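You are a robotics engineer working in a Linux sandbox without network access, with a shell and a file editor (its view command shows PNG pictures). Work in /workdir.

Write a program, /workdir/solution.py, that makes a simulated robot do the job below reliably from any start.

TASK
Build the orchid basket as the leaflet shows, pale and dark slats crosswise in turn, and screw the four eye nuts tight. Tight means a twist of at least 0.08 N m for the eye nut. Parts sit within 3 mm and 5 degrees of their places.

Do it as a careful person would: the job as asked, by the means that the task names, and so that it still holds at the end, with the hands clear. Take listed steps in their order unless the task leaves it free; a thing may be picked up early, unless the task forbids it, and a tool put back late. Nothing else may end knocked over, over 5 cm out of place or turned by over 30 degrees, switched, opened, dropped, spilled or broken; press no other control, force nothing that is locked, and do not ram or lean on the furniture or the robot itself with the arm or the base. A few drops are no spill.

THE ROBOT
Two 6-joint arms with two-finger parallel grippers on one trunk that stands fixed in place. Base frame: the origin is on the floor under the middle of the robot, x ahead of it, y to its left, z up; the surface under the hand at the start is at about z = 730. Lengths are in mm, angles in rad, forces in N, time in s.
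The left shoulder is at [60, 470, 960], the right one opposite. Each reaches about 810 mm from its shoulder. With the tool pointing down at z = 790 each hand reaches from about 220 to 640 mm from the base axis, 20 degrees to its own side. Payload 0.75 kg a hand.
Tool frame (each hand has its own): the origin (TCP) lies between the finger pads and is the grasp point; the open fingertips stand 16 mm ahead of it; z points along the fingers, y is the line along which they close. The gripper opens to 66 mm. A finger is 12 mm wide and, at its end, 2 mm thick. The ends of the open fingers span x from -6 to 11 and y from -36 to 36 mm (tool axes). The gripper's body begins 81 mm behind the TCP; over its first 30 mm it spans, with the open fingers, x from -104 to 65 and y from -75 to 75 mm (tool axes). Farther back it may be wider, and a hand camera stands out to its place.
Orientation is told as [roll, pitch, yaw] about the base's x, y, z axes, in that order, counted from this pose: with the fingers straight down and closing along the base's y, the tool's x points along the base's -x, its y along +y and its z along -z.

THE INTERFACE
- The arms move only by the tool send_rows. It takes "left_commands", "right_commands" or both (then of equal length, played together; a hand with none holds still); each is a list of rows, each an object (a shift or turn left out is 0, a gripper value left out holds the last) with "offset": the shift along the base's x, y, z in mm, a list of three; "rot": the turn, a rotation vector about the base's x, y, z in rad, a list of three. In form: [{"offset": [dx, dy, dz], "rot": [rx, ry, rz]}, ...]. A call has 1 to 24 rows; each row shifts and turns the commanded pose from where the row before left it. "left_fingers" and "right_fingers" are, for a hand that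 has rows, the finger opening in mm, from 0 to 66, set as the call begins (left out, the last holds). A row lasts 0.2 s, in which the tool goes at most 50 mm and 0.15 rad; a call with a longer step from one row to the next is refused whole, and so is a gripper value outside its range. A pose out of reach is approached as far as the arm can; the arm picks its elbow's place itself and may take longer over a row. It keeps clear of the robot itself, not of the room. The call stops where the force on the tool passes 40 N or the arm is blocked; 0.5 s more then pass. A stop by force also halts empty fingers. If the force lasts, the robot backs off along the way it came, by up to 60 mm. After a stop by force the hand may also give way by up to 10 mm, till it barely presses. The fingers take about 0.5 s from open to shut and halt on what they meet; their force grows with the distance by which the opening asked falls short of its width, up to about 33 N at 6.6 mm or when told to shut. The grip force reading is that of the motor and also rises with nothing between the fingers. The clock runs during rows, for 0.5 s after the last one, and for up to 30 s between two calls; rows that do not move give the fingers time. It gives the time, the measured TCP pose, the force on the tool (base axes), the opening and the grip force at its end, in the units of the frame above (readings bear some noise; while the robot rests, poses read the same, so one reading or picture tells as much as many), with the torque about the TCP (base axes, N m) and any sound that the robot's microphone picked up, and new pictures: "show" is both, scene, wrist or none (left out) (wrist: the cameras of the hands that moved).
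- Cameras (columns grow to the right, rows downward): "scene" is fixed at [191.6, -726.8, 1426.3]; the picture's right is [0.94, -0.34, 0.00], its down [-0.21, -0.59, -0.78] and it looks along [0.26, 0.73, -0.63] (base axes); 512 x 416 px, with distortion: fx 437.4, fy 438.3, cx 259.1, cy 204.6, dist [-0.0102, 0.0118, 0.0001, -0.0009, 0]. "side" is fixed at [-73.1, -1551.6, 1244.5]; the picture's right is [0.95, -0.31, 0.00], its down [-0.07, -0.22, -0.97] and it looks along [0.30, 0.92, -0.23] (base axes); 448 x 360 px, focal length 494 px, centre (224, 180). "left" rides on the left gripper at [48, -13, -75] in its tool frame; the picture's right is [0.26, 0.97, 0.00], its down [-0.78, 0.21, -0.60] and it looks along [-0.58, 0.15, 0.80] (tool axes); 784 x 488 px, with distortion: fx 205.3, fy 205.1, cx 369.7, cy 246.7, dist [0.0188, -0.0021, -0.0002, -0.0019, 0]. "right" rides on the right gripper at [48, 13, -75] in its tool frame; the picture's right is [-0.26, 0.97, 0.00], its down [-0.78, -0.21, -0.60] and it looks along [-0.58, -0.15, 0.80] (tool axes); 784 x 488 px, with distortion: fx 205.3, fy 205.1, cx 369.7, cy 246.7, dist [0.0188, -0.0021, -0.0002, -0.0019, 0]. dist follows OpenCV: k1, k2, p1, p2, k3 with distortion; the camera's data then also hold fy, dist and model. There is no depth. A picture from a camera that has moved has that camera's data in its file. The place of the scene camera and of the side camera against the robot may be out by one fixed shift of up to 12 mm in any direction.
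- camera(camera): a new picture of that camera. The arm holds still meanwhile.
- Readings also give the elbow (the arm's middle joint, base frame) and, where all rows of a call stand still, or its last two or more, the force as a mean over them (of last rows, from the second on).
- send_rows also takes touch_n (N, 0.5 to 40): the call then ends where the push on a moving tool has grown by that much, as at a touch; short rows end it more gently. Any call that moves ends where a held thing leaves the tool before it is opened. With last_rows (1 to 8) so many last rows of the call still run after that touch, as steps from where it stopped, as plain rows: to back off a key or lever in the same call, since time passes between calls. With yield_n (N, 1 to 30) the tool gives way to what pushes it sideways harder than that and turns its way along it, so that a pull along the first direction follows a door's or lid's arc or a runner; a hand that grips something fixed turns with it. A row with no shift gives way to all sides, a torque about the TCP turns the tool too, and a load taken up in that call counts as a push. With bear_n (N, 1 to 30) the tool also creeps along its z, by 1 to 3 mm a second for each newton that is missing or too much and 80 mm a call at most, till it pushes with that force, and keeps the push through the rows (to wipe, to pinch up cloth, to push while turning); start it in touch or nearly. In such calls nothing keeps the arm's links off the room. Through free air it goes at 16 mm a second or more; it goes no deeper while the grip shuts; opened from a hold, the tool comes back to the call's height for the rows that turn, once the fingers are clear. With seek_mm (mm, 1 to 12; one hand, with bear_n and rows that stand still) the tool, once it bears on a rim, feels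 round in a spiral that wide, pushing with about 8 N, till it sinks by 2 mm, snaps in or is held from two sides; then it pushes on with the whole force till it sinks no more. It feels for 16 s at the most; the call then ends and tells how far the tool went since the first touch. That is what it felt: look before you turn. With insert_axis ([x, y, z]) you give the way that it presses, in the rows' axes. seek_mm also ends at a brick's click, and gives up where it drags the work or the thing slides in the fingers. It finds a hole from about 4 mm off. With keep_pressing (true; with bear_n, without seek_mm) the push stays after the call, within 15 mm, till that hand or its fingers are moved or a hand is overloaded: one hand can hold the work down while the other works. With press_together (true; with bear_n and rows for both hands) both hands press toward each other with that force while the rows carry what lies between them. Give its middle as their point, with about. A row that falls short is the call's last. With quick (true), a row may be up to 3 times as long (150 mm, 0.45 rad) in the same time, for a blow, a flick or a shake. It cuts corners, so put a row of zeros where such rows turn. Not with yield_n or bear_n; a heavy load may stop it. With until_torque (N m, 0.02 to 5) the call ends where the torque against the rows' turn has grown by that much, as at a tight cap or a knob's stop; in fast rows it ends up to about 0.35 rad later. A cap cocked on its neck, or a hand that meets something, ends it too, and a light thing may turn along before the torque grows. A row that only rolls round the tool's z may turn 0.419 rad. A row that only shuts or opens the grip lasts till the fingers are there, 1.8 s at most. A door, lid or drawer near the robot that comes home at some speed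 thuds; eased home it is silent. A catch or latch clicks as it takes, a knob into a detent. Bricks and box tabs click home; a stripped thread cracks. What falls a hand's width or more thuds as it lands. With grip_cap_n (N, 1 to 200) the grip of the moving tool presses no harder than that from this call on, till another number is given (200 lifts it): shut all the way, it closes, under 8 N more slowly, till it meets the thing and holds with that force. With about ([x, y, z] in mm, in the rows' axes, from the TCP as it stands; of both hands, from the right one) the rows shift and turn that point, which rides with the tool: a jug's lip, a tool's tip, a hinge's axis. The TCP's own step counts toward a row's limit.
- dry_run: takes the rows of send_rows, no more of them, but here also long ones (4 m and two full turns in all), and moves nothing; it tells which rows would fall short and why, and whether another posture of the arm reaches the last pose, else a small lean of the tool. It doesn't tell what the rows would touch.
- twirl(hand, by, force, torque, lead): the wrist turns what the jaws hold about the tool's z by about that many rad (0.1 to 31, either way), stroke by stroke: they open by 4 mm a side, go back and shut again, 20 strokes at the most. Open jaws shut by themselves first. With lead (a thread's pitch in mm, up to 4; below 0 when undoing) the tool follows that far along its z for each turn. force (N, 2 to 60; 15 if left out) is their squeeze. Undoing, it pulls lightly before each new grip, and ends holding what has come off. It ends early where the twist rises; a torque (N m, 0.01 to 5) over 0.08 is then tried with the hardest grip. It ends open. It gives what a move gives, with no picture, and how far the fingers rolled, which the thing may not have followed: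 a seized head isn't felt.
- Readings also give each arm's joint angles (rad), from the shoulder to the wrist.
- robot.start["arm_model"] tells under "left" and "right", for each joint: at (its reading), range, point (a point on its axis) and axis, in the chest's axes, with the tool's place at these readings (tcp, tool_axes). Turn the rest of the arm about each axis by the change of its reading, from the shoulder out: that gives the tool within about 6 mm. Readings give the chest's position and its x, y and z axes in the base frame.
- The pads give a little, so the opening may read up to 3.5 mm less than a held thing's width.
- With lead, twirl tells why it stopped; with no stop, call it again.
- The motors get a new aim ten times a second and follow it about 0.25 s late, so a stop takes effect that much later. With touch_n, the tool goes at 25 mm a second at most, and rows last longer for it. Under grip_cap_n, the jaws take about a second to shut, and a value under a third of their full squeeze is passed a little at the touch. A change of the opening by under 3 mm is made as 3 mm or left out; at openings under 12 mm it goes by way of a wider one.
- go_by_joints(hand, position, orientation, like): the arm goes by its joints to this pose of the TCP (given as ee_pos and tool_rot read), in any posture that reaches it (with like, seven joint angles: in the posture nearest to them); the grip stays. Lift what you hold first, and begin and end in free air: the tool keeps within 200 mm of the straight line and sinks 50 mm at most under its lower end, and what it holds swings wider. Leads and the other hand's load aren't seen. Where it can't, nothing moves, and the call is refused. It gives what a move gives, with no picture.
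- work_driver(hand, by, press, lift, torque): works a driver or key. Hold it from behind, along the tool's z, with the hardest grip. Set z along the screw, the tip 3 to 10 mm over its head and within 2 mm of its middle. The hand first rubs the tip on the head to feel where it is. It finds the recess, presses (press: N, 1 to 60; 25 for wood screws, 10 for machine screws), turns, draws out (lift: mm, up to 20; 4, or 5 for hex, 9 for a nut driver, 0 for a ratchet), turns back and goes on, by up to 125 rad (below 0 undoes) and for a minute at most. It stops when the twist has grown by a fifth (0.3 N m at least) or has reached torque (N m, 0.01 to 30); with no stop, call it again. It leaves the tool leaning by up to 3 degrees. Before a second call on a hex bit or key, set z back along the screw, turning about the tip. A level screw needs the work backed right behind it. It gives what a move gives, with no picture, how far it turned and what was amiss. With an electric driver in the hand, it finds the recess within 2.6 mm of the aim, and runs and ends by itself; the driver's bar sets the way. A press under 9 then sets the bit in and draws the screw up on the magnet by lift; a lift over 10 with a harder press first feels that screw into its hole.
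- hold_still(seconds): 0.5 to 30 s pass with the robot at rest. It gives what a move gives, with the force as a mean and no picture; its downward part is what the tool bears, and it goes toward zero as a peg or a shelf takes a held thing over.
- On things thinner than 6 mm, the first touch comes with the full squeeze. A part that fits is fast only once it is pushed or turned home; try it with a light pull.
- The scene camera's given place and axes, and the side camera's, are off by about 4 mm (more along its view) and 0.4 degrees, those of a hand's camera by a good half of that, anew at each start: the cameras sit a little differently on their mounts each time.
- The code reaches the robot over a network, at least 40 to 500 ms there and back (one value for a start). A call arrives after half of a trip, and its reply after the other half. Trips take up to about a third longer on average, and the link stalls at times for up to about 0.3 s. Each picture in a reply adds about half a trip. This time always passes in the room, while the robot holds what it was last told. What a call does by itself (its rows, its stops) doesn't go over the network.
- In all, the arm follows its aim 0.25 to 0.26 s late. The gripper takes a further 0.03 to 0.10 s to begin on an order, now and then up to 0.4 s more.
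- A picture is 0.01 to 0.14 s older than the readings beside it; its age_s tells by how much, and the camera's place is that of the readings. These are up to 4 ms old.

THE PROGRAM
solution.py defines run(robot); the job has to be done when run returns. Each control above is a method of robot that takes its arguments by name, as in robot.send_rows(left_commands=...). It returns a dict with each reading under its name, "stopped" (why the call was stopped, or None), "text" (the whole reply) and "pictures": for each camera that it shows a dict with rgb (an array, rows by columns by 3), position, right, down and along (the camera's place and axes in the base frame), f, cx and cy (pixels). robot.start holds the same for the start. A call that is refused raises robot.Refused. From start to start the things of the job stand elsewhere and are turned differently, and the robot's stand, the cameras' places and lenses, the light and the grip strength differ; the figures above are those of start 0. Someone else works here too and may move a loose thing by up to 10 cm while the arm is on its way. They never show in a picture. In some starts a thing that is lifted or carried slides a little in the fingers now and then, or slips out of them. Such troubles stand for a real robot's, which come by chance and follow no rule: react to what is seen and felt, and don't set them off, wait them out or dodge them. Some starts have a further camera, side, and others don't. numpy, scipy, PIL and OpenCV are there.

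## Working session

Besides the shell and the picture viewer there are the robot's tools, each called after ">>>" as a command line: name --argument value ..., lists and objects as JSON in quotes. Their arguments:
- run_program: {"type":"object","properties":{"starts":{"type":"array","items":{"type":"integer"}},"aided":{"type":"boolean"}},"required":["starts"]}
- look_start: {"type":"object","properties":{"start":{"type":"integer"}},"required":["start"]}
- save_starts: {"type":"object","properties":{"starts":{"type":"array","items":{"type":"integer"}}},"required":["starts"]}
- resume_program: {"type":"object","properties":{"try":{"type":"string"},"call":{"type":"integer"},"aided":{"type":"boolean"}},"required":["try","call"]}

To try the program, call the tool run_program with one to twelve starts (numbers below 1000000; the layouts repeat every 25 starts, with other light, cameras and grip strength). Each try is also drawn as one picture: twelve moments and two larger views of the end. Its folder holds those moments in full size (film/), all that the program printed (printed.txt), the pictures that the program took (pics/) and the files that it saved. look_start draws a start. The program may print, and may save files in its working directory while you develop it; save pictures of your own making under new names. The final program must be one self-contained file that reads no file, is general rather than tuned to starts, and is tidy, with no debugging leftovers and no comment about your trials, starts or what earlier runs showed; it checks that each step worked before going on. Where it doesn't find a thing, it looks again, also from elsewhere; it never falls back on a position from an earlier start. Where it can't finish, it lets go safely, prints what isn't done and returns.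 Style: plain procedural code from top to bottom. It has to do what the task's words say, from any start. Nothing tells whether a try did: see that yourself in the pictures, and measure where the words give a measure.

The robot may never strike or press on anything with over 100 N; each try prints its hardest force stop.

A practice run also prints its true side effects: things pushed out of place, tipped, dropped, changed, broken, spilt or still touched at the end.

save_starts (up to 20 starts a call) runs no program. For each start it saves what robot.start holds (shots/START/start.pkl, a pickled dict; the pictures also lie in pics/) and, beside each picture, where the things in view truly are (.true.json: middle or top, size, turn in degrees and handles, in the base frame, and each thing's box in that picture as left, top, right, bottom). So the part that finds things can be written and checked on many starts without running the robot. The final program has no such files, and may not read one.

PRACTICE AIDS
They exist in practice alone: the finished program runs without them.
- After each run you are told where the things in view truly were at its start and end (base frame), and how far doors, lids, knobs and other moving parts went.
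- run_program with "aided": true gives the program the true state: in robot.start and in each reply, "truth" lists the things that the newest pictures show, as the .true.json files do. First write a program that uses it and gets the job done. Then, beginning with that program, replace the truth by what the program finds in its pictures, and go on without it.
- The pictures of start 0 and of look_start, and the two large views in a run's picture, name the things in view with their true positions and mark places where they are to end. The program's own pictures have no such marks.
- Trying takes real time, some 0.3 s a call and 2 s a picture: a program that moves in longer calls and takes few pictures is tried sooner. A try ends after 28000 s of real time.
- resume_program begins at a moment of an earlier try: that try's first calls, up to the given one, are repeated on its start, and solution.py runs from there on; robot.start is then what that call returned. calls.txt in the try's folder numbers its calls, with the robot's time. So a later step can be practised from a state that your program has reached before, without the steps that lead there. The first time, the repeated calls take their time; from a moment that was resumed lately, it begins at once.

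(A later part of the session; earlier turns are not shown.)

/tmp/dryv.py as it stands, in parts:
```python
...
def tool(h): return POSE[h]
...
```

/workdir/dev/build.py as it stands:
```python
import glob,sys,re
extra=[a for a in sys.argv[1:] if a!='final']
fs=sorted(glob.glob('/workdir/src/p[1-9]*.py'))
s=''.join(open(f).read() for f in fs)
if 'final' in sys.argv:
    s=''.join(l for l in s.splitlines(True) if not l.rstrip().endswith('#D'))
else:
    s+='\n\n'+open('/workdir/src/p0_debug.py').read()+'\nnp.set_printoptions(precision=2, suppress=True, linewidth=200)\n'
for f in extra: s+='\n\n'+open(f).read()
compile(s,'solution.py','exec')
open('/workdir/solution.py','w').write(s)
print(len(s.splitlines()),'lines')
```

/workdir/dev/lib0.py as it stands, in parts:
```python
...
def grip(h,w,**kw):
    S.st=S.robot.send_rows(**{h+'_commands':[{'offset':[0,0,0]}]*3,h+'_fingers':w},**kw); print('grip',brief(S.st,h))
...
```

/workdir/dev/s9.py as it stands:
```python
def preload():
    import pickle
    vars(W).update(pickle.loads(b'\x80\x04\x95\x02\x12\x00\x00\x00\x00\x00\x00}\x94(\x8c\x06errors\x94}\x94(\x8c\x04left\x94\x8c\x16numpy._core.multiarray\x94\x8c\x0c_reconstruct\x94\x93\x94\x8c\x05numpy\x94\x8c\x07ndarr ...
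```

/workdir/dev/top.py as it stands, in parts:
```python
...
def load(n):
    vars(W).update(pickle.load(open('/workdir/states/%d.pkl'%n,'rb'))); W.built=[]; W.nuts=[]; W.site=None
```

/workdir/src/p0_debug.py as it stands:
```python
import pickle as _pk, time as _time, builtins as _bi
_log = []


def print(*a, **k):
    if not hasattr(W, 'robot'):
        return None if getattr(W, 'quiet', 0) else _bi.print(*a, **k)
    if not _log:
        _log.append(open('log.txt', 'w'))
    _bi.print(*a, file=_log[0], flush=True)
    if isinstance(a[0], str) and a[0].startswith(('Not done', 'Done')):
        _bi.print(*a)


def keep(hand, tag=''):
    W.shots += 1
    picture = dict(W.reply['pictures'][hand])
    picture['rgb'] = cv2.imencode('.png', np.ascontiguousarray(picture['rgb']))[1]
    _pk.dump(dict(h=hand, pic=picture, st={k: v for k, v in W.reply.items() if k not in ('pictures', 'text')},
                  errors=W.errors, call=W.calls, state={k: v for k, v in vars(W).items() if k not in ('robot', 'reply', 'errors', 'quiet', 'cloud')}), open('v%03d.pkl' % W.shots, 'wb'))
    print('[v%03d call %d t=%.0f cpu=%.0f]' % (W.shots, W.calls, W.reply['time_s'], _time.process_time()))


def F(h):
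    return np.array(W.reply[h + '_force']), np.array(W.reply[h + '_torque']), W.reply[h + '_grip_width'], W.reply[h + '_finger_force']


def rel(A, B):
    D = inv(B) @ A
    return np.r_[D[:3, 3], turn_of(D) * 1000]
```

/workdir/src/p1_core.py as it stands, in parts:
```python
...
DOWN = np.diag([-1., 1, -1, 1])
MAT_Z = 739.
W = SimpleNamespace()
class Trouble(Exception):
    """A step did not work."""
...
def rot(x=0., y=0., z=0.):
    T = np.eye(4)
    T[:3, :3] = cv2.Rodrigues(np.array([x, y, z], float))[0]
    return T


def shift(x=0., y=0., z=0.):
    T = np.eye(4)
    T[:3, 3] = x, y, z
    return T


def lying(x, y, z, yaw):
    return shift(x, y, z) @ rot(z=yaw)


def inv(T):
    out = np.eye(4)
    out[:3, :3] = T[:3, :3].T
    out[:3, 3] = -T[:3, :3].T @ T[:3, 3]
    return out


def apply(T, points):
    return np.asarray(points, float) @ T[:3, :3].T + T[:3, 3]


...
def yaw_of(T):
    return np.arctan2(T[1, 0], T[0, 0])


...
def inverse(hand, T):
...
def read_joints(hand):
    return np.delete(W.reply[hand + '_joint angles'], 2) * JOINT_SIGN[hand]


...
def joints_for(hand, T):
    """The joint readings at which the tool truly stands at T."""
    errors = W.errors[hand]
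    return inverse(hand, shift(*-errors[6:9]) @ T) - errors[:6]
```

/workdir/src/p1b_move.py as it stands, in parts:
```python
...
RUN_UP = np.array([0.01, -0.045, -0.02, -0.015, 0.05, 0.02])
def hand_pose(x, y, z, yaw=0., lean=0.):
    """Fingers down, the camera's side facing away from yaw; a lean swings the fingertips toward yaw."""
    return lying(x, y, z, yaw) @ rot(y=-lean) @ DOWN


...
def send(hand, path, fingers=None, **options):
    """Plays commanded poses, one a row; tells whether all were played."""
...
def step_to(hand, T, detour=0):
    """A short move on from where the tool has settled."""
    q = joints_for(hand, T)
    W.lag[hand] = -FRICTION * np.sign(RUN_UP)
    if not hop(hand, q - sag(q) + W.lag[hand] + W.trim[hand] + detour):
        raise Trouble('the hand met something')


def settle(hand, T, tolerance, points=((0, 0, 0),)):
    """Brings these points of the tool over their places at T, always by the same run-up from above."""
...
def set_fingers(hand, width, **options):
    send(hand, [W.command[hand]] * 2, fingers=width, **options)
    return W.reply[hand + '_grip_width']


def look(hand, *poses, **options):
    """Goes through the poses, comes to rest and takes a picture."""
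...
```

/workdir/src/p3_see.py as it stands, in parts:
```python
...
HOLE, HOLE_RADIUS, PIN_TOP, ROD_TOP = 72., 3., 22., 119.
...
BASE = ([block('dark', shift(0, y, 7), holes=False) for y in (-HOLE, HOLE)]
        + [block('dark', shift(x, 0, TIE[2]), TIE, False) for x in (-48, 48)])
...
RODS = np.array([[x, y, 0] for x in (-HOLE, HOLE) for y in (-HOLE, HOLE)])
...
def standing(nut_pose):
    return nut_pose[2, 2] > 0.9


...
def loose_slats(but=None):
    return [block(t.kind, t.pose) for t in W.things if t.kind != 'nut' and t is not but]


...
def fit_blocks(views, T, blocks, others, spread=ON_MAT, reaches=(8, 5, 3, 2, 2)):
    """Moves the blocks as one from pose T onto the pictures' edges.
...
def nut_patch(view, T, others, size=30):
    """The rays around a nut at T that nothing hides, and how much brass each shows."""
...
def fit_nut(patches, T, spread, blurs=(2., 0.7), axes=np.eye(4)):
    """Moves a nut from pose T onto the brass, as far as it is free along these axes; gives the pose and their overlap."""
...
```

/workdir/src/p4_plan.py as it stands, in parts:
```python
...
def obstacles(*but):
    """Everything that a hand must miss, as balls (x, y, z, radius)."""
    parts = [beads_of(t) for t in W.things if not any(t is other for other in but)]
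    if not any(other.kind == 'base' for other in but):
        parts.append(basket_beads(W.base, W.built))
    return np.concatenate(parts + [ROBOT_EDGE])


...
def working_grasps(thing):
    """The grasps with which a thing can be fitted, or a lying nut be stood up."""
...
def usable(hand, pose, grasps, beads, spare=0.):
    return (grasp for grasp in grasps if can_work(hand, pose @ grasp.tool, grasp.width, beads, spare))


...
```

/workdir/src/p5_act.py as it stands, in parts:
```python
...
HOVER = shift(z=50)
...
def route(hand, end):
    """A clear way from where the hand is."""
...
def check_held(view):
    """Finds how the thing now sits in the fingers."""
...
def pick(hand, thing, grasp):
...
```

View /tmp/a.png

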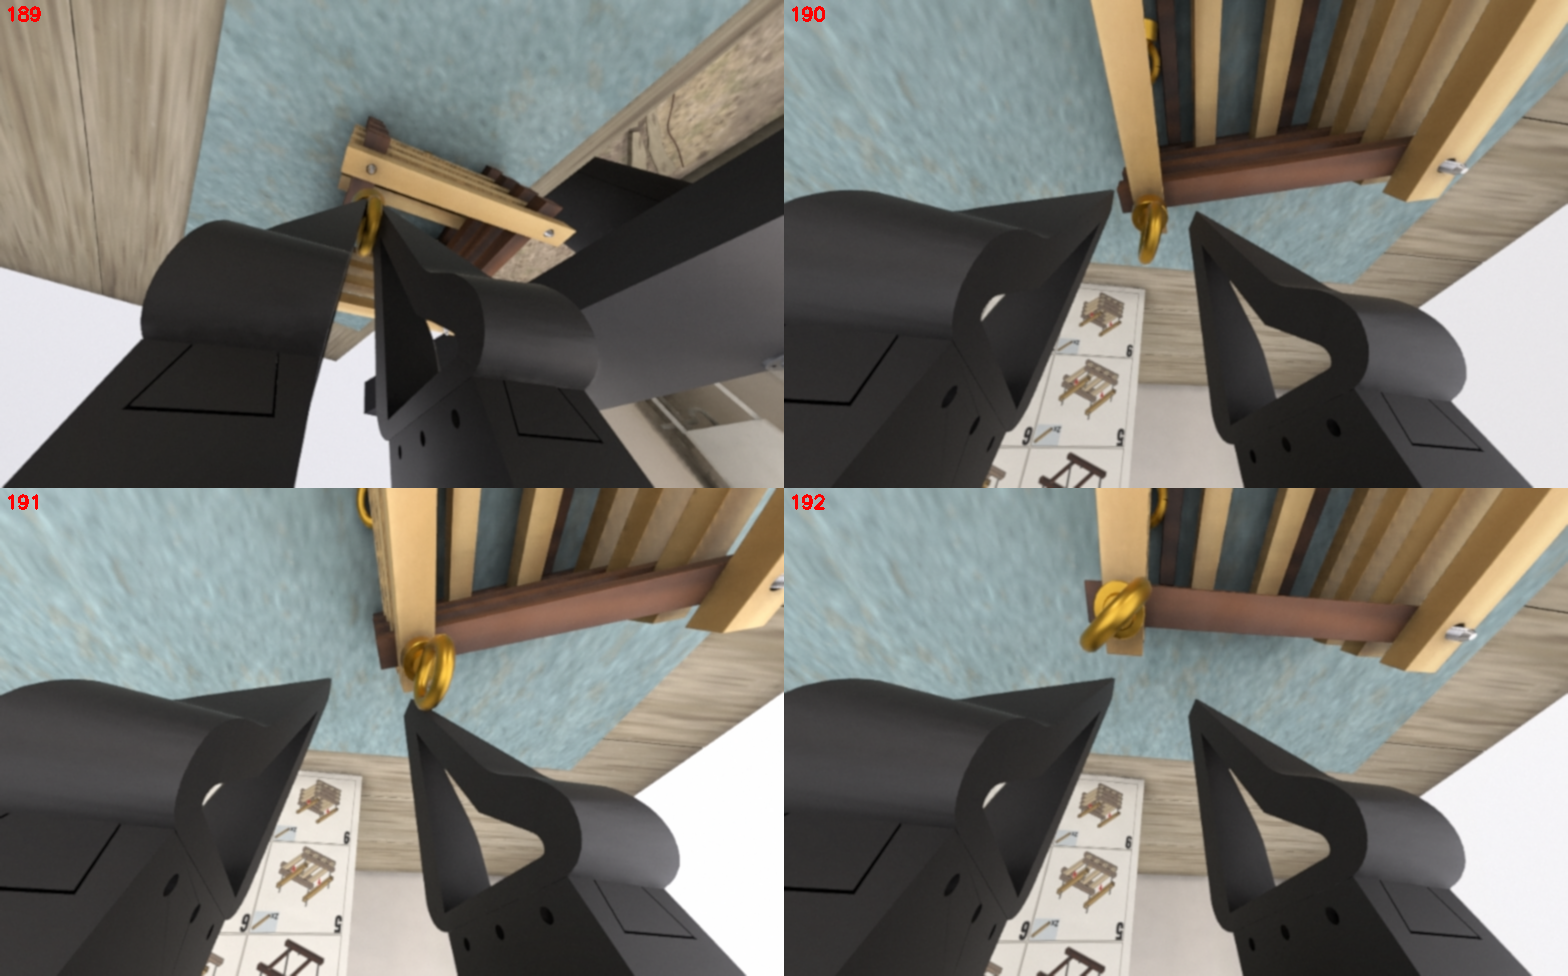

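```bash
cd /workdir; cat > dev/pre.py <<'E'
# python3 dev/pre.py RUN N > file : a literal state for resumed experiments
import pickle,sys
d=pickle.load(open('/workdir/runs/%s/v%03d.pkl'%(sys.argv[1],int(sys.argv[2])),'rb'))
s=dict(d['state']); s['errors']=d['errors']
print('def preload(robot):\n    import pickle\n    vars(W).update(pickle.loads(%r))\n    W.robot, W.reply = robot, robot.start\n'%pickle.dumps(s))
print('call',d['call'],file=sys.stderr)
E
python3 dev/pre.py 016_start8 188 > /tmp/pre.py
cat > dev/e7.py <<'E'
NUT_GRIP = shift(z=31) @ DOWN

def sight_basket(view):
    T = lying(*W.base[:2, 3], MAT_Z, yaw_of(W.base))
    T, met, _ = fit_blocks([view], T, BASE + W.built, loose_slats(), np.array([20, 20, 0.4, .001, .001, .2]))
    print('base', T[:3, 3], rel(T, W.base), round(met, 2))
    if met < 0.5:
        raise Trouble('base')
    W.base = T

def screw_on(nut, grasp, n):
    pick('left', nut, grasp)
    held = W.held
    def rod_top():
        return apply(W.base, RODS[n] + [0, 0, ROD_TOP])
    def over(height, roll):
        T = hand_pose(*rod_top() + [0, 0, height + NUT_GRIP[2, 3]])
        T = T @ rot(z=roll - joints_for('left', T)[5])
        return shift(*rod_top() + [0, 0, height] - apply(T, held.grip[:3, 3])) @ T
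    def report(tag):
        print(tag, apply(tool('left'), held.grip[:3, 3]) - rod_top(), 'q6', read_joints('left')[5], 'cmd', round(inverse('left', W.command['left'])[5], 3), F('left'), W.reply['stopped'], W.reply['text'][-200:].replace('\n', ' ') if 'sound' in W.reply['text'] else '')
    def see_nut(T):
        view = look('left')
        sight_basket(view)
        T, met = fit_nut([nut_patch(view, T, [])], T, np.array([3, 3, 4, .05, .05, .3]))
        print('   nut at', T[:3, 3] - rod_top(), T[:3, 2], round(yaw_of(T), 2), round(met, 2))
        return T
    view = look('left', *route('left', over(25, -2.6) @ shift(x=-12)), speed=35)
    check_held(view)
    sight_basket(view)
    settle('left', over(4, -2.6), 0.4, [held.grip[:3, 3]])
    step_to('left', over(-2.5, -2.6))
    report('on')
    see_nut(tool('left') @ held.grip)
    W.held = None
    for stroke in range(18):
        angle = 2.6 - read_joints('left')[5]
        count = int(angle / 0.2)
        done = not send('left', [W.command['left'] @ rot(z=angle * k / count) for k in range(1, count + 1)], until_torque=0.12)
        report('turned')
        T = tool('left') @ held.grip
        set_fingers('left', 40)
        report('opened')
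        T = see_nut(T)
        if done:
            break
        height = T[2, 3] - rod_top()[2]
        held.grip = inv(NUT_GRIP)
        step_to('left', over(height, 2.6 - np.pi), RUN_UP)
        settle('left', over(height, 2.6 - np.pi), 0.5)
        T = see_nut(T)
        set_fingers('left', 0)
        report('closed')
    look('left', HOVER @ tool('left'))

def run(robot):
    preload(robot)
    nut = [t for t in W.things if t.kind == 'nut' and standing(t.pose)][0]
    grasps = list(usable('left', nut.pose, working_grasps(nut), obstacles(nut), 2))
    try:
        screw_on(nut, min(grasps[:2], key=lambda grasp: abs(joints_for('left', nut.pose @ grasp.tool)[5])), 0)
    except Trouble as t:
        print('TROUBLE', t)
E
python3 dev/build.py /tmp/pre.py dev/e7.py
```

```text
1531 lines
call 761
```

>>> resume_program --try "016_start8" --call 761

```text
start 8: the program ran to its end; ended at 1896 s after 135 calls; force stops 0; side effects: basket nut on the floor; picture: runs/017_start8/film.png
truly, at the start (base frame, mm): basket base middle [490.0, 30.0, 798.0], turned -90.0 degrees; pale slat middle [543.0, 157.0, 746.0], turned -172.0 degrees; pale slat middle [520.0, -203.0, 746.0], turned 0.0 degrees; pale slat middle [520.0, 351.0, 746.0], turned 0.0 degrees; pale slat middle [360.0, -28.0, 746.0], turned -84.0 degrees; dark slat middle [520.0, -115.0, 746.0], turned 0.0 degrees; dark slat middle [520.0, 307.0, 746.0], turned 0.0 degrees; pale slat middle [520.0, -159.0, 746.0], turned 0.0 degrees; pale slat middle [520.0, 395.0, 746.0], turned 0.0 degrees; dark slat middle [313.0, 30.0, 746.0], turned -90.0 degrees; dark slat middle [520.0, 263.0, 746.0], turned 0.0 degrees; pale slat middle [520.0, -291.0, 746.0], turned 0.0 degrees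; pale slat middle [520.0, 439.0, 746.0], turned 0.0 degrees; dark slat middle [520.0, 219.0, 746.0], turned 0.0 degrees; dark slat middle [520.0, -379.0, 746.0], turned 0.0 degrees; pale slat middle [520.0, -247.0, 746.0], turned 0.0 degrees
truly, at the end (base frame, mm): basket base middle [391.0, 190.0, 799.0], turned -75.0 degrees; pale slat middle [385.0, 212.0, 760.0], turned -165.0 degrees; pale slat middle [409.0, 121.0, 818.0], turned 15.0 degrees; pale slat middle [409.0, 120.0, 762.0], turned 15.0 degrees; pale slat middle [397.0, 166.0, 762.0], turned 15.0 degrees; dark slat middle [460.0, 209.0, 830.0], turned -75.0 degrees; dark slat middle [321.0, 172.0, 806.0], turned -75.0 degrees; pale slat middle [372.0, 260.0, 790.0], turned 15.0 degrees; pale slat middle [372.0, 259.0, 760.0], turned 15.0 degrees; dark slat middle [460.0, 209.0, 774.0], turned -75.0 degrees; dark slat middle [460.0, 209.0, 802.0], turned 105.0 degrees; pale slat middle [409.0, 121.0, 846.0], turned 15.0 degrees; pale slat middle [409.0, 121.0, 790.0], turned 15.0 degrees; dark slat middle [321.0, 172.0, 777.0], turned -75.0 degrees; dark slat middle [321.0, 172.0, 834.0], turned -75.0 degrees; pale slat middle [372.0, 260.0, 818.0], turned 15.0 degrees
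```

```bash
cd /workdir; grep -v "settle\|^\[v" runs/017_start8/log.txt | cut -c1-220
```

```text
== pick left nut [549.98 183.94 739.  ] lean 0.0 [ 0.  0. 31.]
  go left [549.98 183.74 820.  ] [-0.54  0.91  0.93  0.03  1.29  2.5 ] [-0.19 -1.67 -0.94]
sight nut [549.85 183.17 739.01] [-0.2  -0.75  0.01 -7.44  1.6  -2.85] 0.89
strange 0
closed [ 0.02 -0.18  0.73] [-0.11  0.17  0.26  0.89  2.62 -5.01] (array([-10.7,   8. ,   4.3]), array([-0.05, -0.36,  0.  ]), 5.6, 21.0)
  go left [549.87 183.21 820.01] [-0.54  0.9   0.93  0.03  1.29  2.51] [ 0.13 -1.03  0.13]
  go left [476.56 145.66 916.52] [-0.67  0.64  1.1   0.03  1.39 -2.59] [1.14 1.04 1.83]
held nut [ -0.23  -0.16   1.34  27.5    5.4  -32.77] 0.91 (array([ 14.5, -10.8,   1.2]), array([ 0.17,  0.22, -0.02]), 5.6, 21.1)
base [392.49 184.89 740.48] [ 0.75  0.    0.38 -2.14 -5.94 -2.35] 0.69
on [-0.16 -0.24 -3.34] q6 -2.609 cmd -2.61 (array([ 3.6, -1.5,  5.3]), array([0.18, 0.3 , 0.02]), 5.6, 21.0) None 
base [392.62 184.91 739.95] [-0.   -0.12 -0.52  1.24  0.63 -1.22] 0.72
   nut at [ 0.44 -0.98 -2.36] [-0.04 -0.02  1.  ] -1.23 0.9
turned [-0.43 -1.19 -3.82] q6 2.592 cmd 2.599 (array([ 9.5, -8.6, 11.5]), array([0.11, 0.33, 0.07]), 5.6, 20.6) None 
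opened [-0.64 -1.36 -3.71] q6 2.594 cmd 2.599 (array([ 2.9, -2.7,  1.4]), array([ 0.16,  0.07, -0.01]), 39.7, 0.2) None 
base [392.66 184.2  740.62] [-0.71  0.13  0.66 -0.89 -2.71  1.42] 0.68
   nut at [ 0.52 -0.02 -1.43] [ 0.02 -0.01  1.  ] -0.07 0.89
base [393.16 184.65 740.15] [ 0.31 -0.6  -0.47 -0.9   1.99  7.27] 0.7
   nut at [-1.07 -0.58 -2.27] [-0.   -0.01  1.  ] -0.09 0.87
closed [-0.62 -0.74 -2.49] q6 -0.552 cmd -0.551 (array([0. , 1.4, 6.3]), array([ 0.01,  0.27, -0.03]), 5.6, 20.9) None 
turned [-0.45 -0.79 -2.99] q6 2.59 cmd 2.601 (array([-0.2,  0.7,  4.4]), array([0.22, 0.03, 0.02]), 5.6, 21.2) None 
opened [-0.54 -0.98 -2.97] q6 2.599 cmd 2.601 (array([ 1.9, -2.3,  1.2]), array([0.15, 0.1 , 0.02]), 40.6, 0.0) None 
base [392.7  184.59 740.72] [ 0.06  0.46  0.57  1.04 -2.47 -7.28] 0.7
   nut at [ 0.91  0.37 -0.68] [ 0.02 -0.01  1.  ] 3.08 0.87
base [393.01 184.58 740.01] [-0.09 -0.29 -0.71 -0.39  2.2   7.52] 0.72
   nut at [-0.79 -0.35 -3.15] [ 0. -0.  1.] 3.06 0.88
closed [-0.93 -0.64 -1.87] q6 -0.545 cmd -0.551 (array([-0.6,  0.5,  6.2]), array([0.07, 0.3 , 0.01]), 5.3, 21.3) None 
turned [-0.11 -0.59 -1.8 ] q6 2.585 cmd 2.594 (array([-7. ,  6.4,  1.7]), array([-0.07, -0.21,  0.02]), 5.3, 20.7) None 
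opened [-0.21 -0.8  -1.8 ] q6 2.588 cmd 2.594 (array([ 2.4, -2.4,  1. ]), array([0.13, 0.08, 0.  ]), 40.3, 0.1) None 
base [392.64 184.78 740.65] [ 0.29  0.3   0.64  0.13 -2.63 -6.51] 0.68
   nut at [ 0.82  0.27 -0.89] [ 0.03 -0.01  1.  ] 3.09 0.87
base [392.95 184.88 740.  ] [ 0.02 -0.33 -0.65 -0.03  2.07  7.06] 0.72
   nut at [-0.95 -0.32 -3.29] [-0.   -0.01  1.  ] 3.08 0.88
closed [-0.71 -0.36 -2.54] q6 -0.546 cmd -0.551 (array([0.2, 0.7, 5.7]), array([0.04, 0.25, 0.05]), 5.3, 20.9) None 
turned [-0.11 -0.22 -2.64] q6 2.587 cmd 2.595 (array([ 1.3, -1.2,  3.5]), array([0.09, 0.01, 0.05]), 5.3, 20.5) None 
opened [-0.66 -0.49 -3.02] q6 2.595 cmd 2.595 (array([ 1.9, -2.2,  2.6]), array([ 0.01, -0.11,  0.03]), 40.3, 0.0) None 
base [392.4  184.88 740.82] [ 0.14  0.54  0.82  0.07 -2.19 -6.5 ] 0.69
   nut at [ 0.89  0.47 -1.22] [ 0.03 -0.01  1.  ] 3.11 0.86
base [392.74 185.2  740.15] [ 0.23 -0.41 -0.67  0.16  1.59  6.75] 0.72
   nut at [-1.27 -0.25 -3.09] [-0.   -0.01  1.  ] 3.09 0.89
closed [-0.57 -0.68 -3.01] q6 -0.545 cmd -0.551 (array([ 4.4, -4.3,  8.3]), array([0.11, 0.36, 0.02]), 5.3, 20.9) None 
turned [-0.12 -0.34 -3.53] q6 2.587 cmd 2.594 (array([-5.5,  5.5,  1.1]), array([-0.07, -0.22,  0.02]), 5.3, 21.4) None 
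opened [-0.32 -0.57 -3.52] q6 2.59 cmd 2.594 (array([ 3.3, -2.4,  1.1]), array([0.17, 0.03, 0.  ]), 40.3, 0.0) None 
base [392.38 185.3  740.6 ] [ 0.19  0.32  0.45 -0.45 -2.58 -8.55] 0.65
   nut at [ 1.21  0.58 -1.29] [ 0.03 -0.01  1.  ] 3.13 0.86
base [392.74 184.95 740.23] [-0.43 -0.26 -0.37  0.42  2.75  9.81] 0.71
   nut at [-0.98 -0.3  -3.99] [ 0. -0.  1.] 3.11 0.87
closed [-1.3  -0.21 -3.21] q6 -0.548 cmd -0.551 (array([0. , 0.9, 5.7]), array([ 0.02,  0.31, -0.02]), 5.3, 20.6) None 
turned [ 0.1  -0.04 -3.74] q6 2.585 cmd 2.597 (array([ 2.7, -2.3,  4.6]), array([0.18, 0.06, 0.02]), 5.3, 21.1) None 
opened [-0.02 -0.31 -3.74] q6 2.592 cmd 2.597 (array([ 2.8, -1.5, -0.2]), array([ 0.11,  0.09, -0.02]), 40.3, 0.0) None 
base [392.26 185.45 740.63] [  0.61   0.33   0.4    0.21  -2.41 -11.24] 0.65
   nut at [ 1.27  0.73 -2.01] [ 0.03 -0.01  1.  ] 3.12 0.86
base [392.63 185.41 739.9 ] [-0.13 -0.35 -0.73 -0.02  1.87 10.08] 0.7
   nut at [-1.02 -0.14 -4.2 ] [-0. -0.  1.] 3.09 0.89
closed [-0.71 -0.82 -3.03] q6 -0.55 cmd -0.551 (array([1.8, 0.1, 7. ]), array([0.09, 0.36, 0.  ]), 5.3, 21.0) None 
turned [-0.07 -0.25 -3.34] q6 2.594 cmd 2.599 (array([-6.5,  5.2,  2.1]), array([-0.15, -0.35,  0.02]), 5.3, 21.3) None 
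opened [-0.33 -0.35 -3.34] q6 2.597 cmd 2.599 (array([ 3.1, -2.8,  0.5]), array([0.15, 0.01, 0.  ]), 40.3, 0.0) None 
base [392.51 185.45 740.71] [ 0.07  0.11  0.81  0.14 -2.04 -8.52] 0.63
   nut at [ 1.15  0.61 -2.12] [ 0.02 -0.01  1.  ] 3.1 0.87
base [392.69 185.34 740.14] [-0.15 -0.15 -0.57 -0.07  2.37  9.92] 0.7
   nut at [-1.05 -0.27 -4.58] [-0.  0.  1.] 3.07 0.88
closed [-1.06 -0.45 -3.59] q6 -0.548 cmd -0.551 (array([-0.2,  0.6,  6.4]), array([ 0.03,  0.26, -0.01]), 5.3, 21.0) None 
turned [-0.21 -0.45 -3.91] q6 2.59 cmd 2.597 (array([-3.1,  3.3,  3.3]), array([ 0.08, -0.09,  0.  ]), 5.3, 20.9) None 
opened [-0.41 -0.55 -4.01] q6 2.594 cmd 2.597 (array([ 3.4, -2.8,  0.2]), array([ 0.1 ,  0.03, -0.01]), 40.3, 0.0) None 
base [392.42 185.54 740.52] [ 0.26  0.21  0.38  0.23 -1.71 -7.65] 0.66
   nut at [ 0.87  0.46 -2.61] [ 0.03 -0.01  1.  ] 3.1 0.87
base [392.39 185.67 740.05] [ 0.14 -0.   -0.47 -0.23  1.83  9.25] 0.69
   nut at [-1.18 -0.26 -4.89] [ 0.   -0.01  1.  ] 3.08 0.88
closed [ 0.06 -1.78 -3.66] q6 -0.545 cmd -0.547 (array([-0.5,  0.7,  6.2]), array([-0.02,  0.21,  0.03]), 5.3, 20.7) None 
turned [-0.84 -1.06 -4.07] q6 2.588 cmd 2.598 (array([-7.4,  6. ,  3. ]), array([-0.07, -0.27, -0.02]), 5.3, 21.0) None 
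opened [-0.99 -1.16 -4.07] q6 2.595 cmd 2.598 (array([ 2.1, -1.7,  0.8]), array([ 0.14,  0.06, -0.01]), 40.3, 0.0) None 
base [392.22 185.5  740.5 ] [ -0.12   0.21   0.45  -0.75  -2.4  -12.16] 0.64
   nut at [ 1.35  0.24 -2.9 ] [ 0.03 -0.01  1.  ] 3.11 0.87
base [392.67 185.5  740.29] [-0.12 -0.44 -0.21  0.49  3.66  8.89] 0.68
   nut at [-1.04 -0.41 -5.65] [-0.   -0.01  1.  ] 3.09 0.88
closed [-0.67 -0.74 -4.13] q6 -0.543 cmd -0.547 (array([-0.8,  0.8,  6.6]), array([ 0.06,  0.29, -0.02]), 5.3, 21.2) None 
turned [-0.33 -0.54 -4.64] q6 2.594 cmd 2.596 (array([-5.4,  5.3,  2. ]), array([ 0.01, -0.19,  0.02]), 5.3, 20.8) None 
opened [-0.43 -0.75 -4.74] q6 2.597 cmd 2.596 (array([ 3. , -1.8,  1.6]), array([0.14, 0.03, 0.  ]), 40.3, 0.0) None 
base [392.35 186.14 740.25] [ 0.71  0.14 -0.04  0.54 -3.93 -9.97] 0.64
   nut at [ 1.2   0.24 -3.02] [ 0.03 -0.01  1.  ] 3.13 0.85
base [392.76 186.09 740.34] [-0.15 -0.38  0.09 -0.48  3.17  4.97] 0.67
   nut at [-0.9  -0.39 -6.18] [ 0.   -0.01  1.  ] 3.09 0.88
closed [-0.91 -0.48 -4.94] q6 -0.543 cmd -0.545 (array([ 3.4, -1.4,  7. ]), array([0.08, 0.37, 0.02]), 5.3, 21.6) None 
turned [ 0.05 -0.42 -5.56] q6 2.59 cmd 2.598 (array([0.4, 1.7, 3.3]), array([ 0.04, -0.11,  0.06]), 5.3, 21.3) None 
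opened [-0.13 -0.62 -5.56] q6 2.595 cmd 2.598 (array([ 3. , -1.5,  0.2]), array([ 0.17,  0.08, -0.01]), 40.3, 0.0) None 
base [392.2  186.28 739.65] [ 0.32  0.49 -0.69  1.   -4.02 -3.12] 0.61
   nut at [ 0.92  0.19 -3.09] [ 0.03 -0.01  1.  ] 3.09 0.88
base [392.67 186.31 740.91] [-0.09 -0.46  1.26 -0.96  5.55  3.37] 0.64
   nut at [-1.12 -0.31 -6.8 ] [ 0. -0.  1.] 3.07 0.88
closed [ 0.03 -0.81 -6.31] q6 -0.543 cmd -0.545 (array([-0.9,  0.6,  6. ]), array([ 0.08,  0.29, -0.01]), 5.3, 20.7) None 
turned [-0.15 -0.79 -6.71] q6 2.588 cmd 2.598 (array([-0.6,  1.1,  4.2]), array([ 0.07, -0.12,  0.01]), 5.3, 21.0) None 
opened [-0.35 -0.9  -6.7 ] q6 2.597 cmd 2.598 (array([ 4. , -3.9,  0.9]), array([ 0.14,  0.07, -0.02]), 40.3, 0.1) None 
base [392.3  186.29 739.66] [ 0.09  0.37 -1.25  1.2  -3.85 -1.74] 0.64
   nut at [ 0.79  0.01 -3.51] [ 0.03 -0.01  1.  ] 3.09 0.86
base [393.12 186.46 740.6 ] [-0.04 -0.84  0.94 -1.64  3.87  2.19] 0.59
   nut at [-0.91 -0.46 -7.18] [0. 0. 1.] 3.07 0.88
closed [-0.78 -0.98 -6.11] q6 -0.546 cmd -0.548 (array([ 1.1, -0.3,  6.1]), array([ 0.13,  0.36, -0.01]), 5.3, 21.0) None 
turned [ 0.01 -0.78 -6.74] q6 2.59 cmd 2.598 (array([ 1.5, -1.5,  4.5]), array([ 0.11, -0.01,  0.1 ]), 5.3, 20.5) None 
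opened [-0.25 -0.88 -6.73] q6 2.595 cmd 2.598 (array([ 2.5, -2.9,  1. ]), array([0.16, 0.06, 0.02]), 40.3, 0.1) None 
base [392.01 186.7  740.  ] [ 0.52  1.01 -0.59  1.47 -2.62 -3.82] 0.63
   nut at [ 1.27 -0.16 -3.34] [0.03 0.   1.  ] 3.13 0.87
base [392.32 187.26 739.92] [ 0.46 -0.45 -0.08 -1.44  1.65  0.93] 0.47
TROUBLE base
```

```bash
cd /workdir; grep "==\|TROUBLE\|seated\|STOP\|gaps\|lowered" runs/016_start8/log.txt | cut -c1-150 | head -150
```

```text
== pick left pale [522.25 347.19 746.55] lean 0 [ 3.01  0.   10.45]
== put [566.25 346.92 746.55] -0.01
== pick left pale [522.56 435.69 746.24] lean 0 [ 3.    0.   10.76]
== put [566.56 435.57 746.24] -0.0
== pick left pale [522.32 391.48 746.32] lean 0 [ 3.01  0.   10.67]
== put [566.32 391.26 746.32] -0.0
== pick left dark [522.28 303.05 746.26] lean 0 [ 3.01  0.   10.73]
== put [566.28 302.79 746.26] -0.01
== pick left base [490.84  25.76 739.04] lean 0 [ 69.88  74.13 104.84]
== put [369.47 366.53 739.  ] 1.57
== pick left pale [360.44 -31.61 746.02] lean 0.0 [27. -0. 11.]
== slat 0
gaps [-2.02 -0.21 -2.04  0.66] [2.96 0.74]
gaps [ 0.59 -0.62  0.59 -0.64] [-7.46 -7.81]
seated [ 0.73 -0.44  0.52  0.72 -0.37 -0.9 ] 1.0
== pick left pale [544.54 152.83 746.18] lean 0.0 [-27.   0.  11.]
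== slat 1
TROUBLE a part is not where it was 128
== pick left pale [544.75 153.66 746.07] lean 0.0 [-27.   0.  11.]
== slat 1
gaps [ 3.24  1.69  3.22 -0.4 ] [1.95 3.34]
gaps [-0.67  0.24 -0.7   0.28] [-10.    -7.15]
seated [ 0.59 -0.21  0.69  0.57 -0.06 -1.41] 1.0
== pick left pale [567.29 347.22 746.49] lean 0.0 [-27.   0.  11.]
== slat 2
gaps [ 0.72 -0.75  0.71 -1.64] [-0.1   0.81]
gaps [ 5.23  0.89  4.85 -0.89] [-11.96  -1.63]
gaps [-0.68  0.94 -0.69  0.38] [-11.2   -9.67]
lowered 27.0 [ 0.85  0.62  0.23  4.49  2.16 -0.95] (array([-1. , -0.1,  3.9]), array([0.05, 0.06, 0.01]), 14.9, 21.0)
seated [ 0.33 -0.46  0.76  0.3   0.07  3.29] 0.86
== pick left pale [566.82 391.8  746.31] lean 0.0 [-27.   0.  11.]
== slat 3
gaps [0.46 1.04 0.46 0.65] [-9.92 -8.97]
lowered 27.0 [ 0.77 -0.08  1.48 -3.86  2.13 -2.16] (array([1.3, 1.4, 4.1]), array([0.02, 0.32, 0.05]), 14.9, 21.4)
seated [ 0.91  0.06  0.76  0.9   0.27 -0.95] 0.89
== pick left dark [313.7   26.73 745.88] lean 0.0 [27. -0. 11.]
== slat 4
gaps [0.46 0.73 0.46 0.48] [ -9.73 -10.79]
lowered 13.0 [ 0.24  0.21  0.58 -2.62 -2.45  1.43] (array([1.2, 0. , 4. ]), array([0.08, 0.31, 0.06]), 14.9, 20.9)
seated [-0.01  0.18 -0.   -0.03  0.48  2.46] 0.58
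== pick left dark [521.72 215.01 746.37] lean 0.0 [-27.   0.  11.]
== slat 5
gaps [-0.33  0.05 -0.33  0.36] [-10.03  -9.33]
lowered 13.0 [ 1.23 -1.42  1.58  8.14  5.2  -0.45] (array([ 0.5, -0.3,  5.5]), array([0.08, 0.26, 0.07]), 14.9, 20.8)
seated [ 1.6   1.29  0.07  1.59  0.72 -0.31] 0.59
== pick left pale [567.88 435.95 746.15] lean 0.0 [-27.   0.  11.]
== slat 6
gaps [0.75 0.17 0.75 0.17] [-9.61 -9.1 ]
lowered 1.0 [ 0.53  0.13  0.52  0.7   0.87 -3.41] (array([-1.2, -2.1,  9.7]), array([0.18, 0.33, 0.05]), 14.9, 21.1)
seated [ 0.43 -0.51  1.36  0.42  0.1   0.54] 0.86
== pick right pale [ 519.8  -163.81  745.83] lean 0 [ 3.   -0.   11.17]
== put [403.96  -9.62 745.83] -0.01
== pick left pale [403.28 -11.44 745.82] lean 0.0 [-27.   0.  11.]
== slat 7
gaps [ 0.69  0.54  0.65 -1.13] [-3.12 -0.19]
gaps [-1.1   0.74 -1.1   0.77] [-10.2 -10.2]
lowered 3.0 [ 1.02  0.42  1.36 -5.93  5.62 -1.87] (array([ 1. , -1.5,  4.7]), array([ 0.12,  0.25, -0.01]), 14.9, 20.6)
seated [ 1.11 -0.58  0.11  1.11 -0.22 -1.14] 0.85
== pick left dark [521.97 259.08 746.28] lean 0.0 [35. -0. 11.]
== slat 8
gaps [-0.18  0.18 -0.18 -0.19] [-9.91 -9.74]
lowered 1.0 [-0.35  1.04  0.93 -0.25  1.19  0.96] (array([1.2, 0.8, 6.1]), array([0.18, 0.32, 0.08]), 14.9, 21.1)
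seated [-0.09 -0.75 -1.08 -0.1  -0.84  0.48] 0.67
== pick left dark [565.83 302.7  746.47] lean 0.0 [-27.   0.  11.]
== slat 9
gaps [-0.29  0.66 -0.3  -0.07] [-11.09  -9.73]
lowered 1.0 [-0.11  0.19  0.85  1.61  1.4  -1.11] (array([2.8, 0. , 5.3]), array([0.12, 0.29, 0.03]), 14.9, 20.7)
seated [-0.22 -0.06 -1.01 -0.22  0.28  0.14] 0.61
== pick right pale [ 519.7  -208.    745.29] lean 0 [ 2.98  0.   11.71]
== put [403.96  -9.62 745.29] -0.01
== pick left pale [405.11 -10.15 745.64] lean 0.0 [-27.   0.  11.]
== slat 10
gaps [-0.04  0.13 -0.04  0.04] [-10.06  -9.6 ]
lowered 1.0 [ 0.25 -0.45  0.7  -3.88  0.29  2.96] (array([ 0.8, -0.6,  8.7]), array([ 0.19,  0.16, -0.05]), 14.9, 21.3)
seated [0.45 0.72 0.5  0.45 0.31 0.46] 0.89
== pick right pale [ 519.33 -252.04  745.65] lean 0 [ 2.98  0.   11.35]
== put [403.96  -9.62 745.65] -0.01
== pick left pale [404.7  -10.02 745.75] lean 0.0 [-27.   0.  11.]
== slat 11
gaps [ 0.39 -0.73 -0.43  0.63] [ -1.33 -16.56]
TROUBLE a part is not where it was 465
== pick left pale [403.51  -8.88 745.81] lean 0.0 [-27.   0.  11.]
== slat 11
gaps [-0.25 -0.53 -0.25 -1.08] [-9.81 -9.48]
lowered 1.0 [-0.42 -0.44  1.37 -3.79  3.02  3.19] (array([ 1.2, -2.2,  3.9]), array([ 0.19,  0.23, -0.01]), 14.9, 21.0)
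seated [-0.21  0.1  -2.02 -0.22  0.15 -0.31] 0.84
== pick left dark [ 520.46 -119.74  745.84] lean 0.55 [-60.34   8.06  15.47]
== put [405.93  -7.87 745.84] -0.01
== pick left dark [405.39  -6.52 745.94] lean 0.0 [-27.   0.  11.]
== slat 12
gaps [-0.27 -0.18 -0.27 -0.8 ] [-10.37 -10.8 ]
lowered 1.0 [-0.57  0.26 -0.7   0.84  1.56  2.7 ] (array([ 3.3, -1. ,  4.1]), array([0.19, 0.26, 0.01]), 14.9, 20.7)
seated [-0.54 -0.17 -1.46 -0.54  0.13 -0.65] 0.85
== pick right dark [ 518.97 -383.88  745.4 ] lean 0 [ 2.99 -0.   11.6 ]
== put [345.51 -43.15 745.4 ] -0.0
== pick left dark [345.39 -43.51 746.24] lean 0.0 [-27.   0.  11.]
== slat 13
gaps [-0.37 -0.7  -0.37 -0.65] [-10.71 -10.21]
lowered 1.0 [-0.71 -0.73 -0.1   2.16 -0.17  1.19] (array([ 0.3, -1. ,  5.8]), array([ 0.17,  0.15, -0.09]), 14.9, 20.8)
seated [-0.65  0.81  0.88 -0.65  0.91  1.77] 0.64
== pick right pale [ 519.39 -295.88  745.29] lean 0 [ 2.98  0.   11.72]
== put [345.51 -43.15 745.29] -0.01
== pick left pale [344.65 -43.15 745.93] lean 0.0 [-27.   0.  11.]
== slat 14
gaps [-0.71 -0.13 -0.71 -0.  ] [-10.24 -10.08]
lowered 1.0 [-0.08 -0.56 -0.99 -3.8  -1.35 -1.37] (array([-1.6, -0.3,  3.8]), array([0.2 , 0.23, 0.02]), 14.9, 21.4)
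seated [0.61 0.57 0.13 0.61 0.28 0.07] 0.89
== pick right pale [ 519.01 -339.97  745.55] lean 0 [ 2.99 -0.   11.45]
== put [369.65 -31.44 745.55] -0.01
== pick left pale [369.64 -31.8  745.81] lean 0.0 [-27.   0.  11.]
== slat 15
gaps [-0.36  0.13 -0.36 -0.34] [ -9.87 -10.17]
lowered 1.0 [ 0.33 -0.06  1.87 -6.59  1.54  2.44] (array([ 0.3, -1.7,  5.3]), array([ 0.17,  0.22, -0.02]), 14.9, 21.4)
seated [ 0.39  0.01 -1.14  0.38 -0.73 -2.11] 0.88
== pick right nut [ 319.09 -175.69  749.12] lean 0 [ 0.13 10.66 21.54]
== put [ 319.64 -198.85  749.12] 3.13
== pick left nut [ 319.24 -200.11  749.33] lean 0.78 [ 0.02 12.38 22.58]
== stand [552.23 189.49 765.25] [552.23 182.39 739.  ]
== pick left nut [549.24 182.63 739.  ] lean 0.0 [ 0.  0. 28.]
TROUBLE the fingers have missed a part 700
== pick right nut [ 317.39 -284.12  749.46] lean 0 [ 0.03 10.33 21.63]
== put [ 345.51 -187.77  749.46] -2.36
== pick left nut [ 347.7  -187.33  749.33] lean 0.78 [ 0.02 12.41 22.58]
== stand [552.48 189.69 765.27] [552.48 182.59 739.  ]
== pick left nut [549.98 183.94 739.  ] lean 0.0 [ 0.  0. 28.]
== screw 0
TROUBLE no part of the kind needed can be taken 893
```

View /workdir/runs/017_start8/film.png

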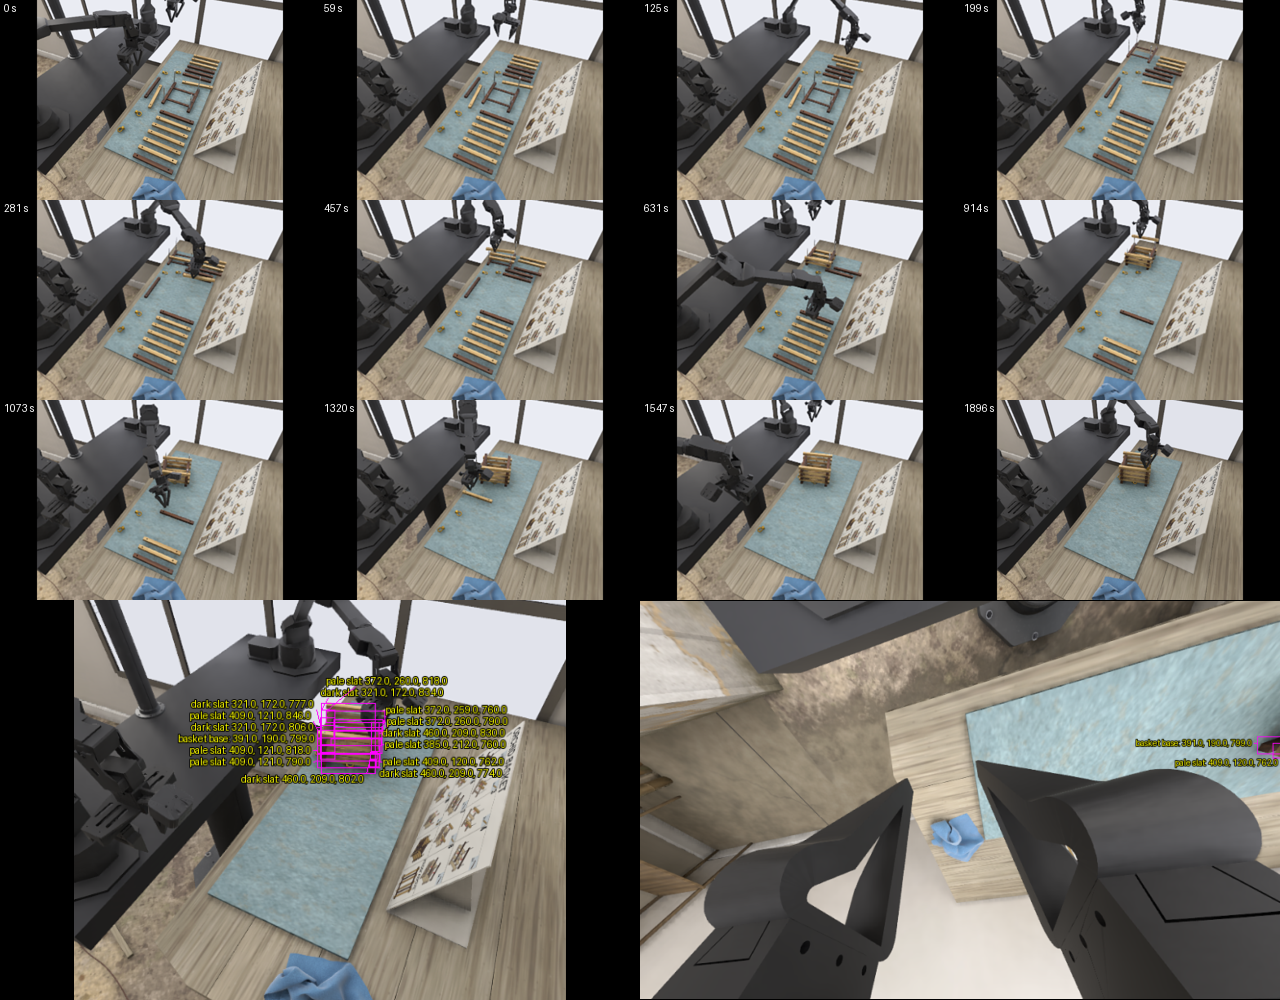

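```bash
cd /workdir; python3 - <<'E'
s=open('dev/e7.py').read()
s=s.replace("if met < 0.5:","if met < 0.3:")
a=s.index("    for stroke in range(18):"); b=s.index("    look('left', HOVER @ tool")
s=s[:a]+'''    limits = [0.12, 0.12, 0.2, 0.3, 0.5, 1.0]
    height = -2.5
    for stroke in range(22):
        angle = 2.6 - read_joints('left')[5]
        if stroke < 11:
            count = int(angle / 0.2)
            done = not send('left', [W.command['left'] @ rot(z=angle * k / count) for k in range(1, count + 1)], until_torque=limits[0])
            report('turned')
        else:
            for part in range(6):
                done = not send('left', [W.command['left'] @ rot(z=0.075 * k) for k in range(1, 8)], until_torque=limits[0])
                report(' part')
                if done:
                    print(W.reply['text'])
                    limits.pop(0)
                    if not limits: break
                    look('left')
            if not limits: break
        T = tool('left') @ held.grip
        roll = read_joints('left')[5]
        set_fingers('left', 40)
        report('opened')
        height -= 0.4
        held.grip = inv(NUT_GRIP)
        step_to('left', over(height, roll - np.pi), RUN_UP)
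        settle('left', over(height, roll - np.pi), 0.5)
        if stroke % 3 == 0 or stroke > 10:
            T = see_nut(T)
        set_fingers('left', 0)
        report('closed')
    set_fingers('left', 40)
'''+s[b:]
open('dev/e7.py','w').write(s)
E
python3 dev/build.py /tmp/pre.py dev/e7.py
```

```text
1544 lines
```

>>> resume_program --try "016_start8" --call 761

```text
start 8: the program ran to its end; ended at 1941 s after 153 calls; force stops 0; side effects: basket nut on the floor; picture: runs/018_start8/film.png
truly, at the start (base frame, mm): basket base middle [490.0, 30.0, 798.0], turned -90.0 degrees; pale slat middle [543.0, 157.0, 746.0], turned -172.0 degrees; pale slat middle [520.0, -203.0, 746.0], turned 0.0 degrees; pale slat middle [520.0, 351.0, 746.0], turned 0.0 degrees; pale slat middle [360.0, -28.0, 746.0], turned -84.0 degrees; dark slat middle [520.0, -115.0, 746.0], turned 0.0 degrees; dark slat middle [520.0, 307.0, 746.0], turned 0.0 degrees; pale slat middle [520.0, -159.0, 746.0], turned 0.0 degrees; pale slat middle [520.0, 395.0, 746.0], turned 0.0 degrees; dark slat middle [313.0, 30.0, 746.0], turned -90.0 degrees; dark slat middle [520.0, 263.0, 746.0], turned 0.0 degrees; pale slat middle [520.0, -291.0, 746.0], turned 0.0 degrees; pale slat middle [520.0, 439.0, 746.0], turned 0.0 degrees; dark slat middle [520.0, 219.0, 746.0], turned 0.0 degrees; dark slat middle [520.0, -379.0, 746.0], turned 0.0 degrees; pale slat middle [520.0, -247.0, 746.0], turned 0.0 degrees
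truly, at the end (base frame, mm): basket base middle [514.0, 239.0, 800.0], turned -155.0 degrees; pale slat middle [535.0, 248.0, 761.0], turned 115.0 degrees; pale slat middle [449.0, 209.0, 818.0], turned -65.0 degrees; pale slat middle [448.0, 208.0, 762.0], turned -65.0 degrees; pale slat middle [491.0, 228.0, 762.0], turned -65.0 degrees; dark slat middle [545.0, 174.0, 831.0], turned -155.0 degrees; dark slat middle [484.0, 305.0, 804.0], turned -155.0 degrees; pale slat middle [580.0, 270.0, 788.0], turned -65.0 degrees; pale slat middle [579.0, 269.0, 760.0], turned -65.0 degrees; dark slat middle [544.0, 174.0, 775.0], turned -155.0 degrees; dark slat middle [545.0, 174.0, 803.0], turned 25.0 degrees; pale slat middle [450.0, 210.0, 846.0], turned -65.0 degrees; pale slat middle [449.0, 209.0, 790.0], turned -65.0 degrees; dark slat middle [484.0, 304.0, 775.0], turned -155.0 degrees; dark slat middle [485.0, 305.0, 831.0], turned -155.0 degrees; pale slat middle [580.0, 269.0, 816.0], turned -65.0 degrees
```

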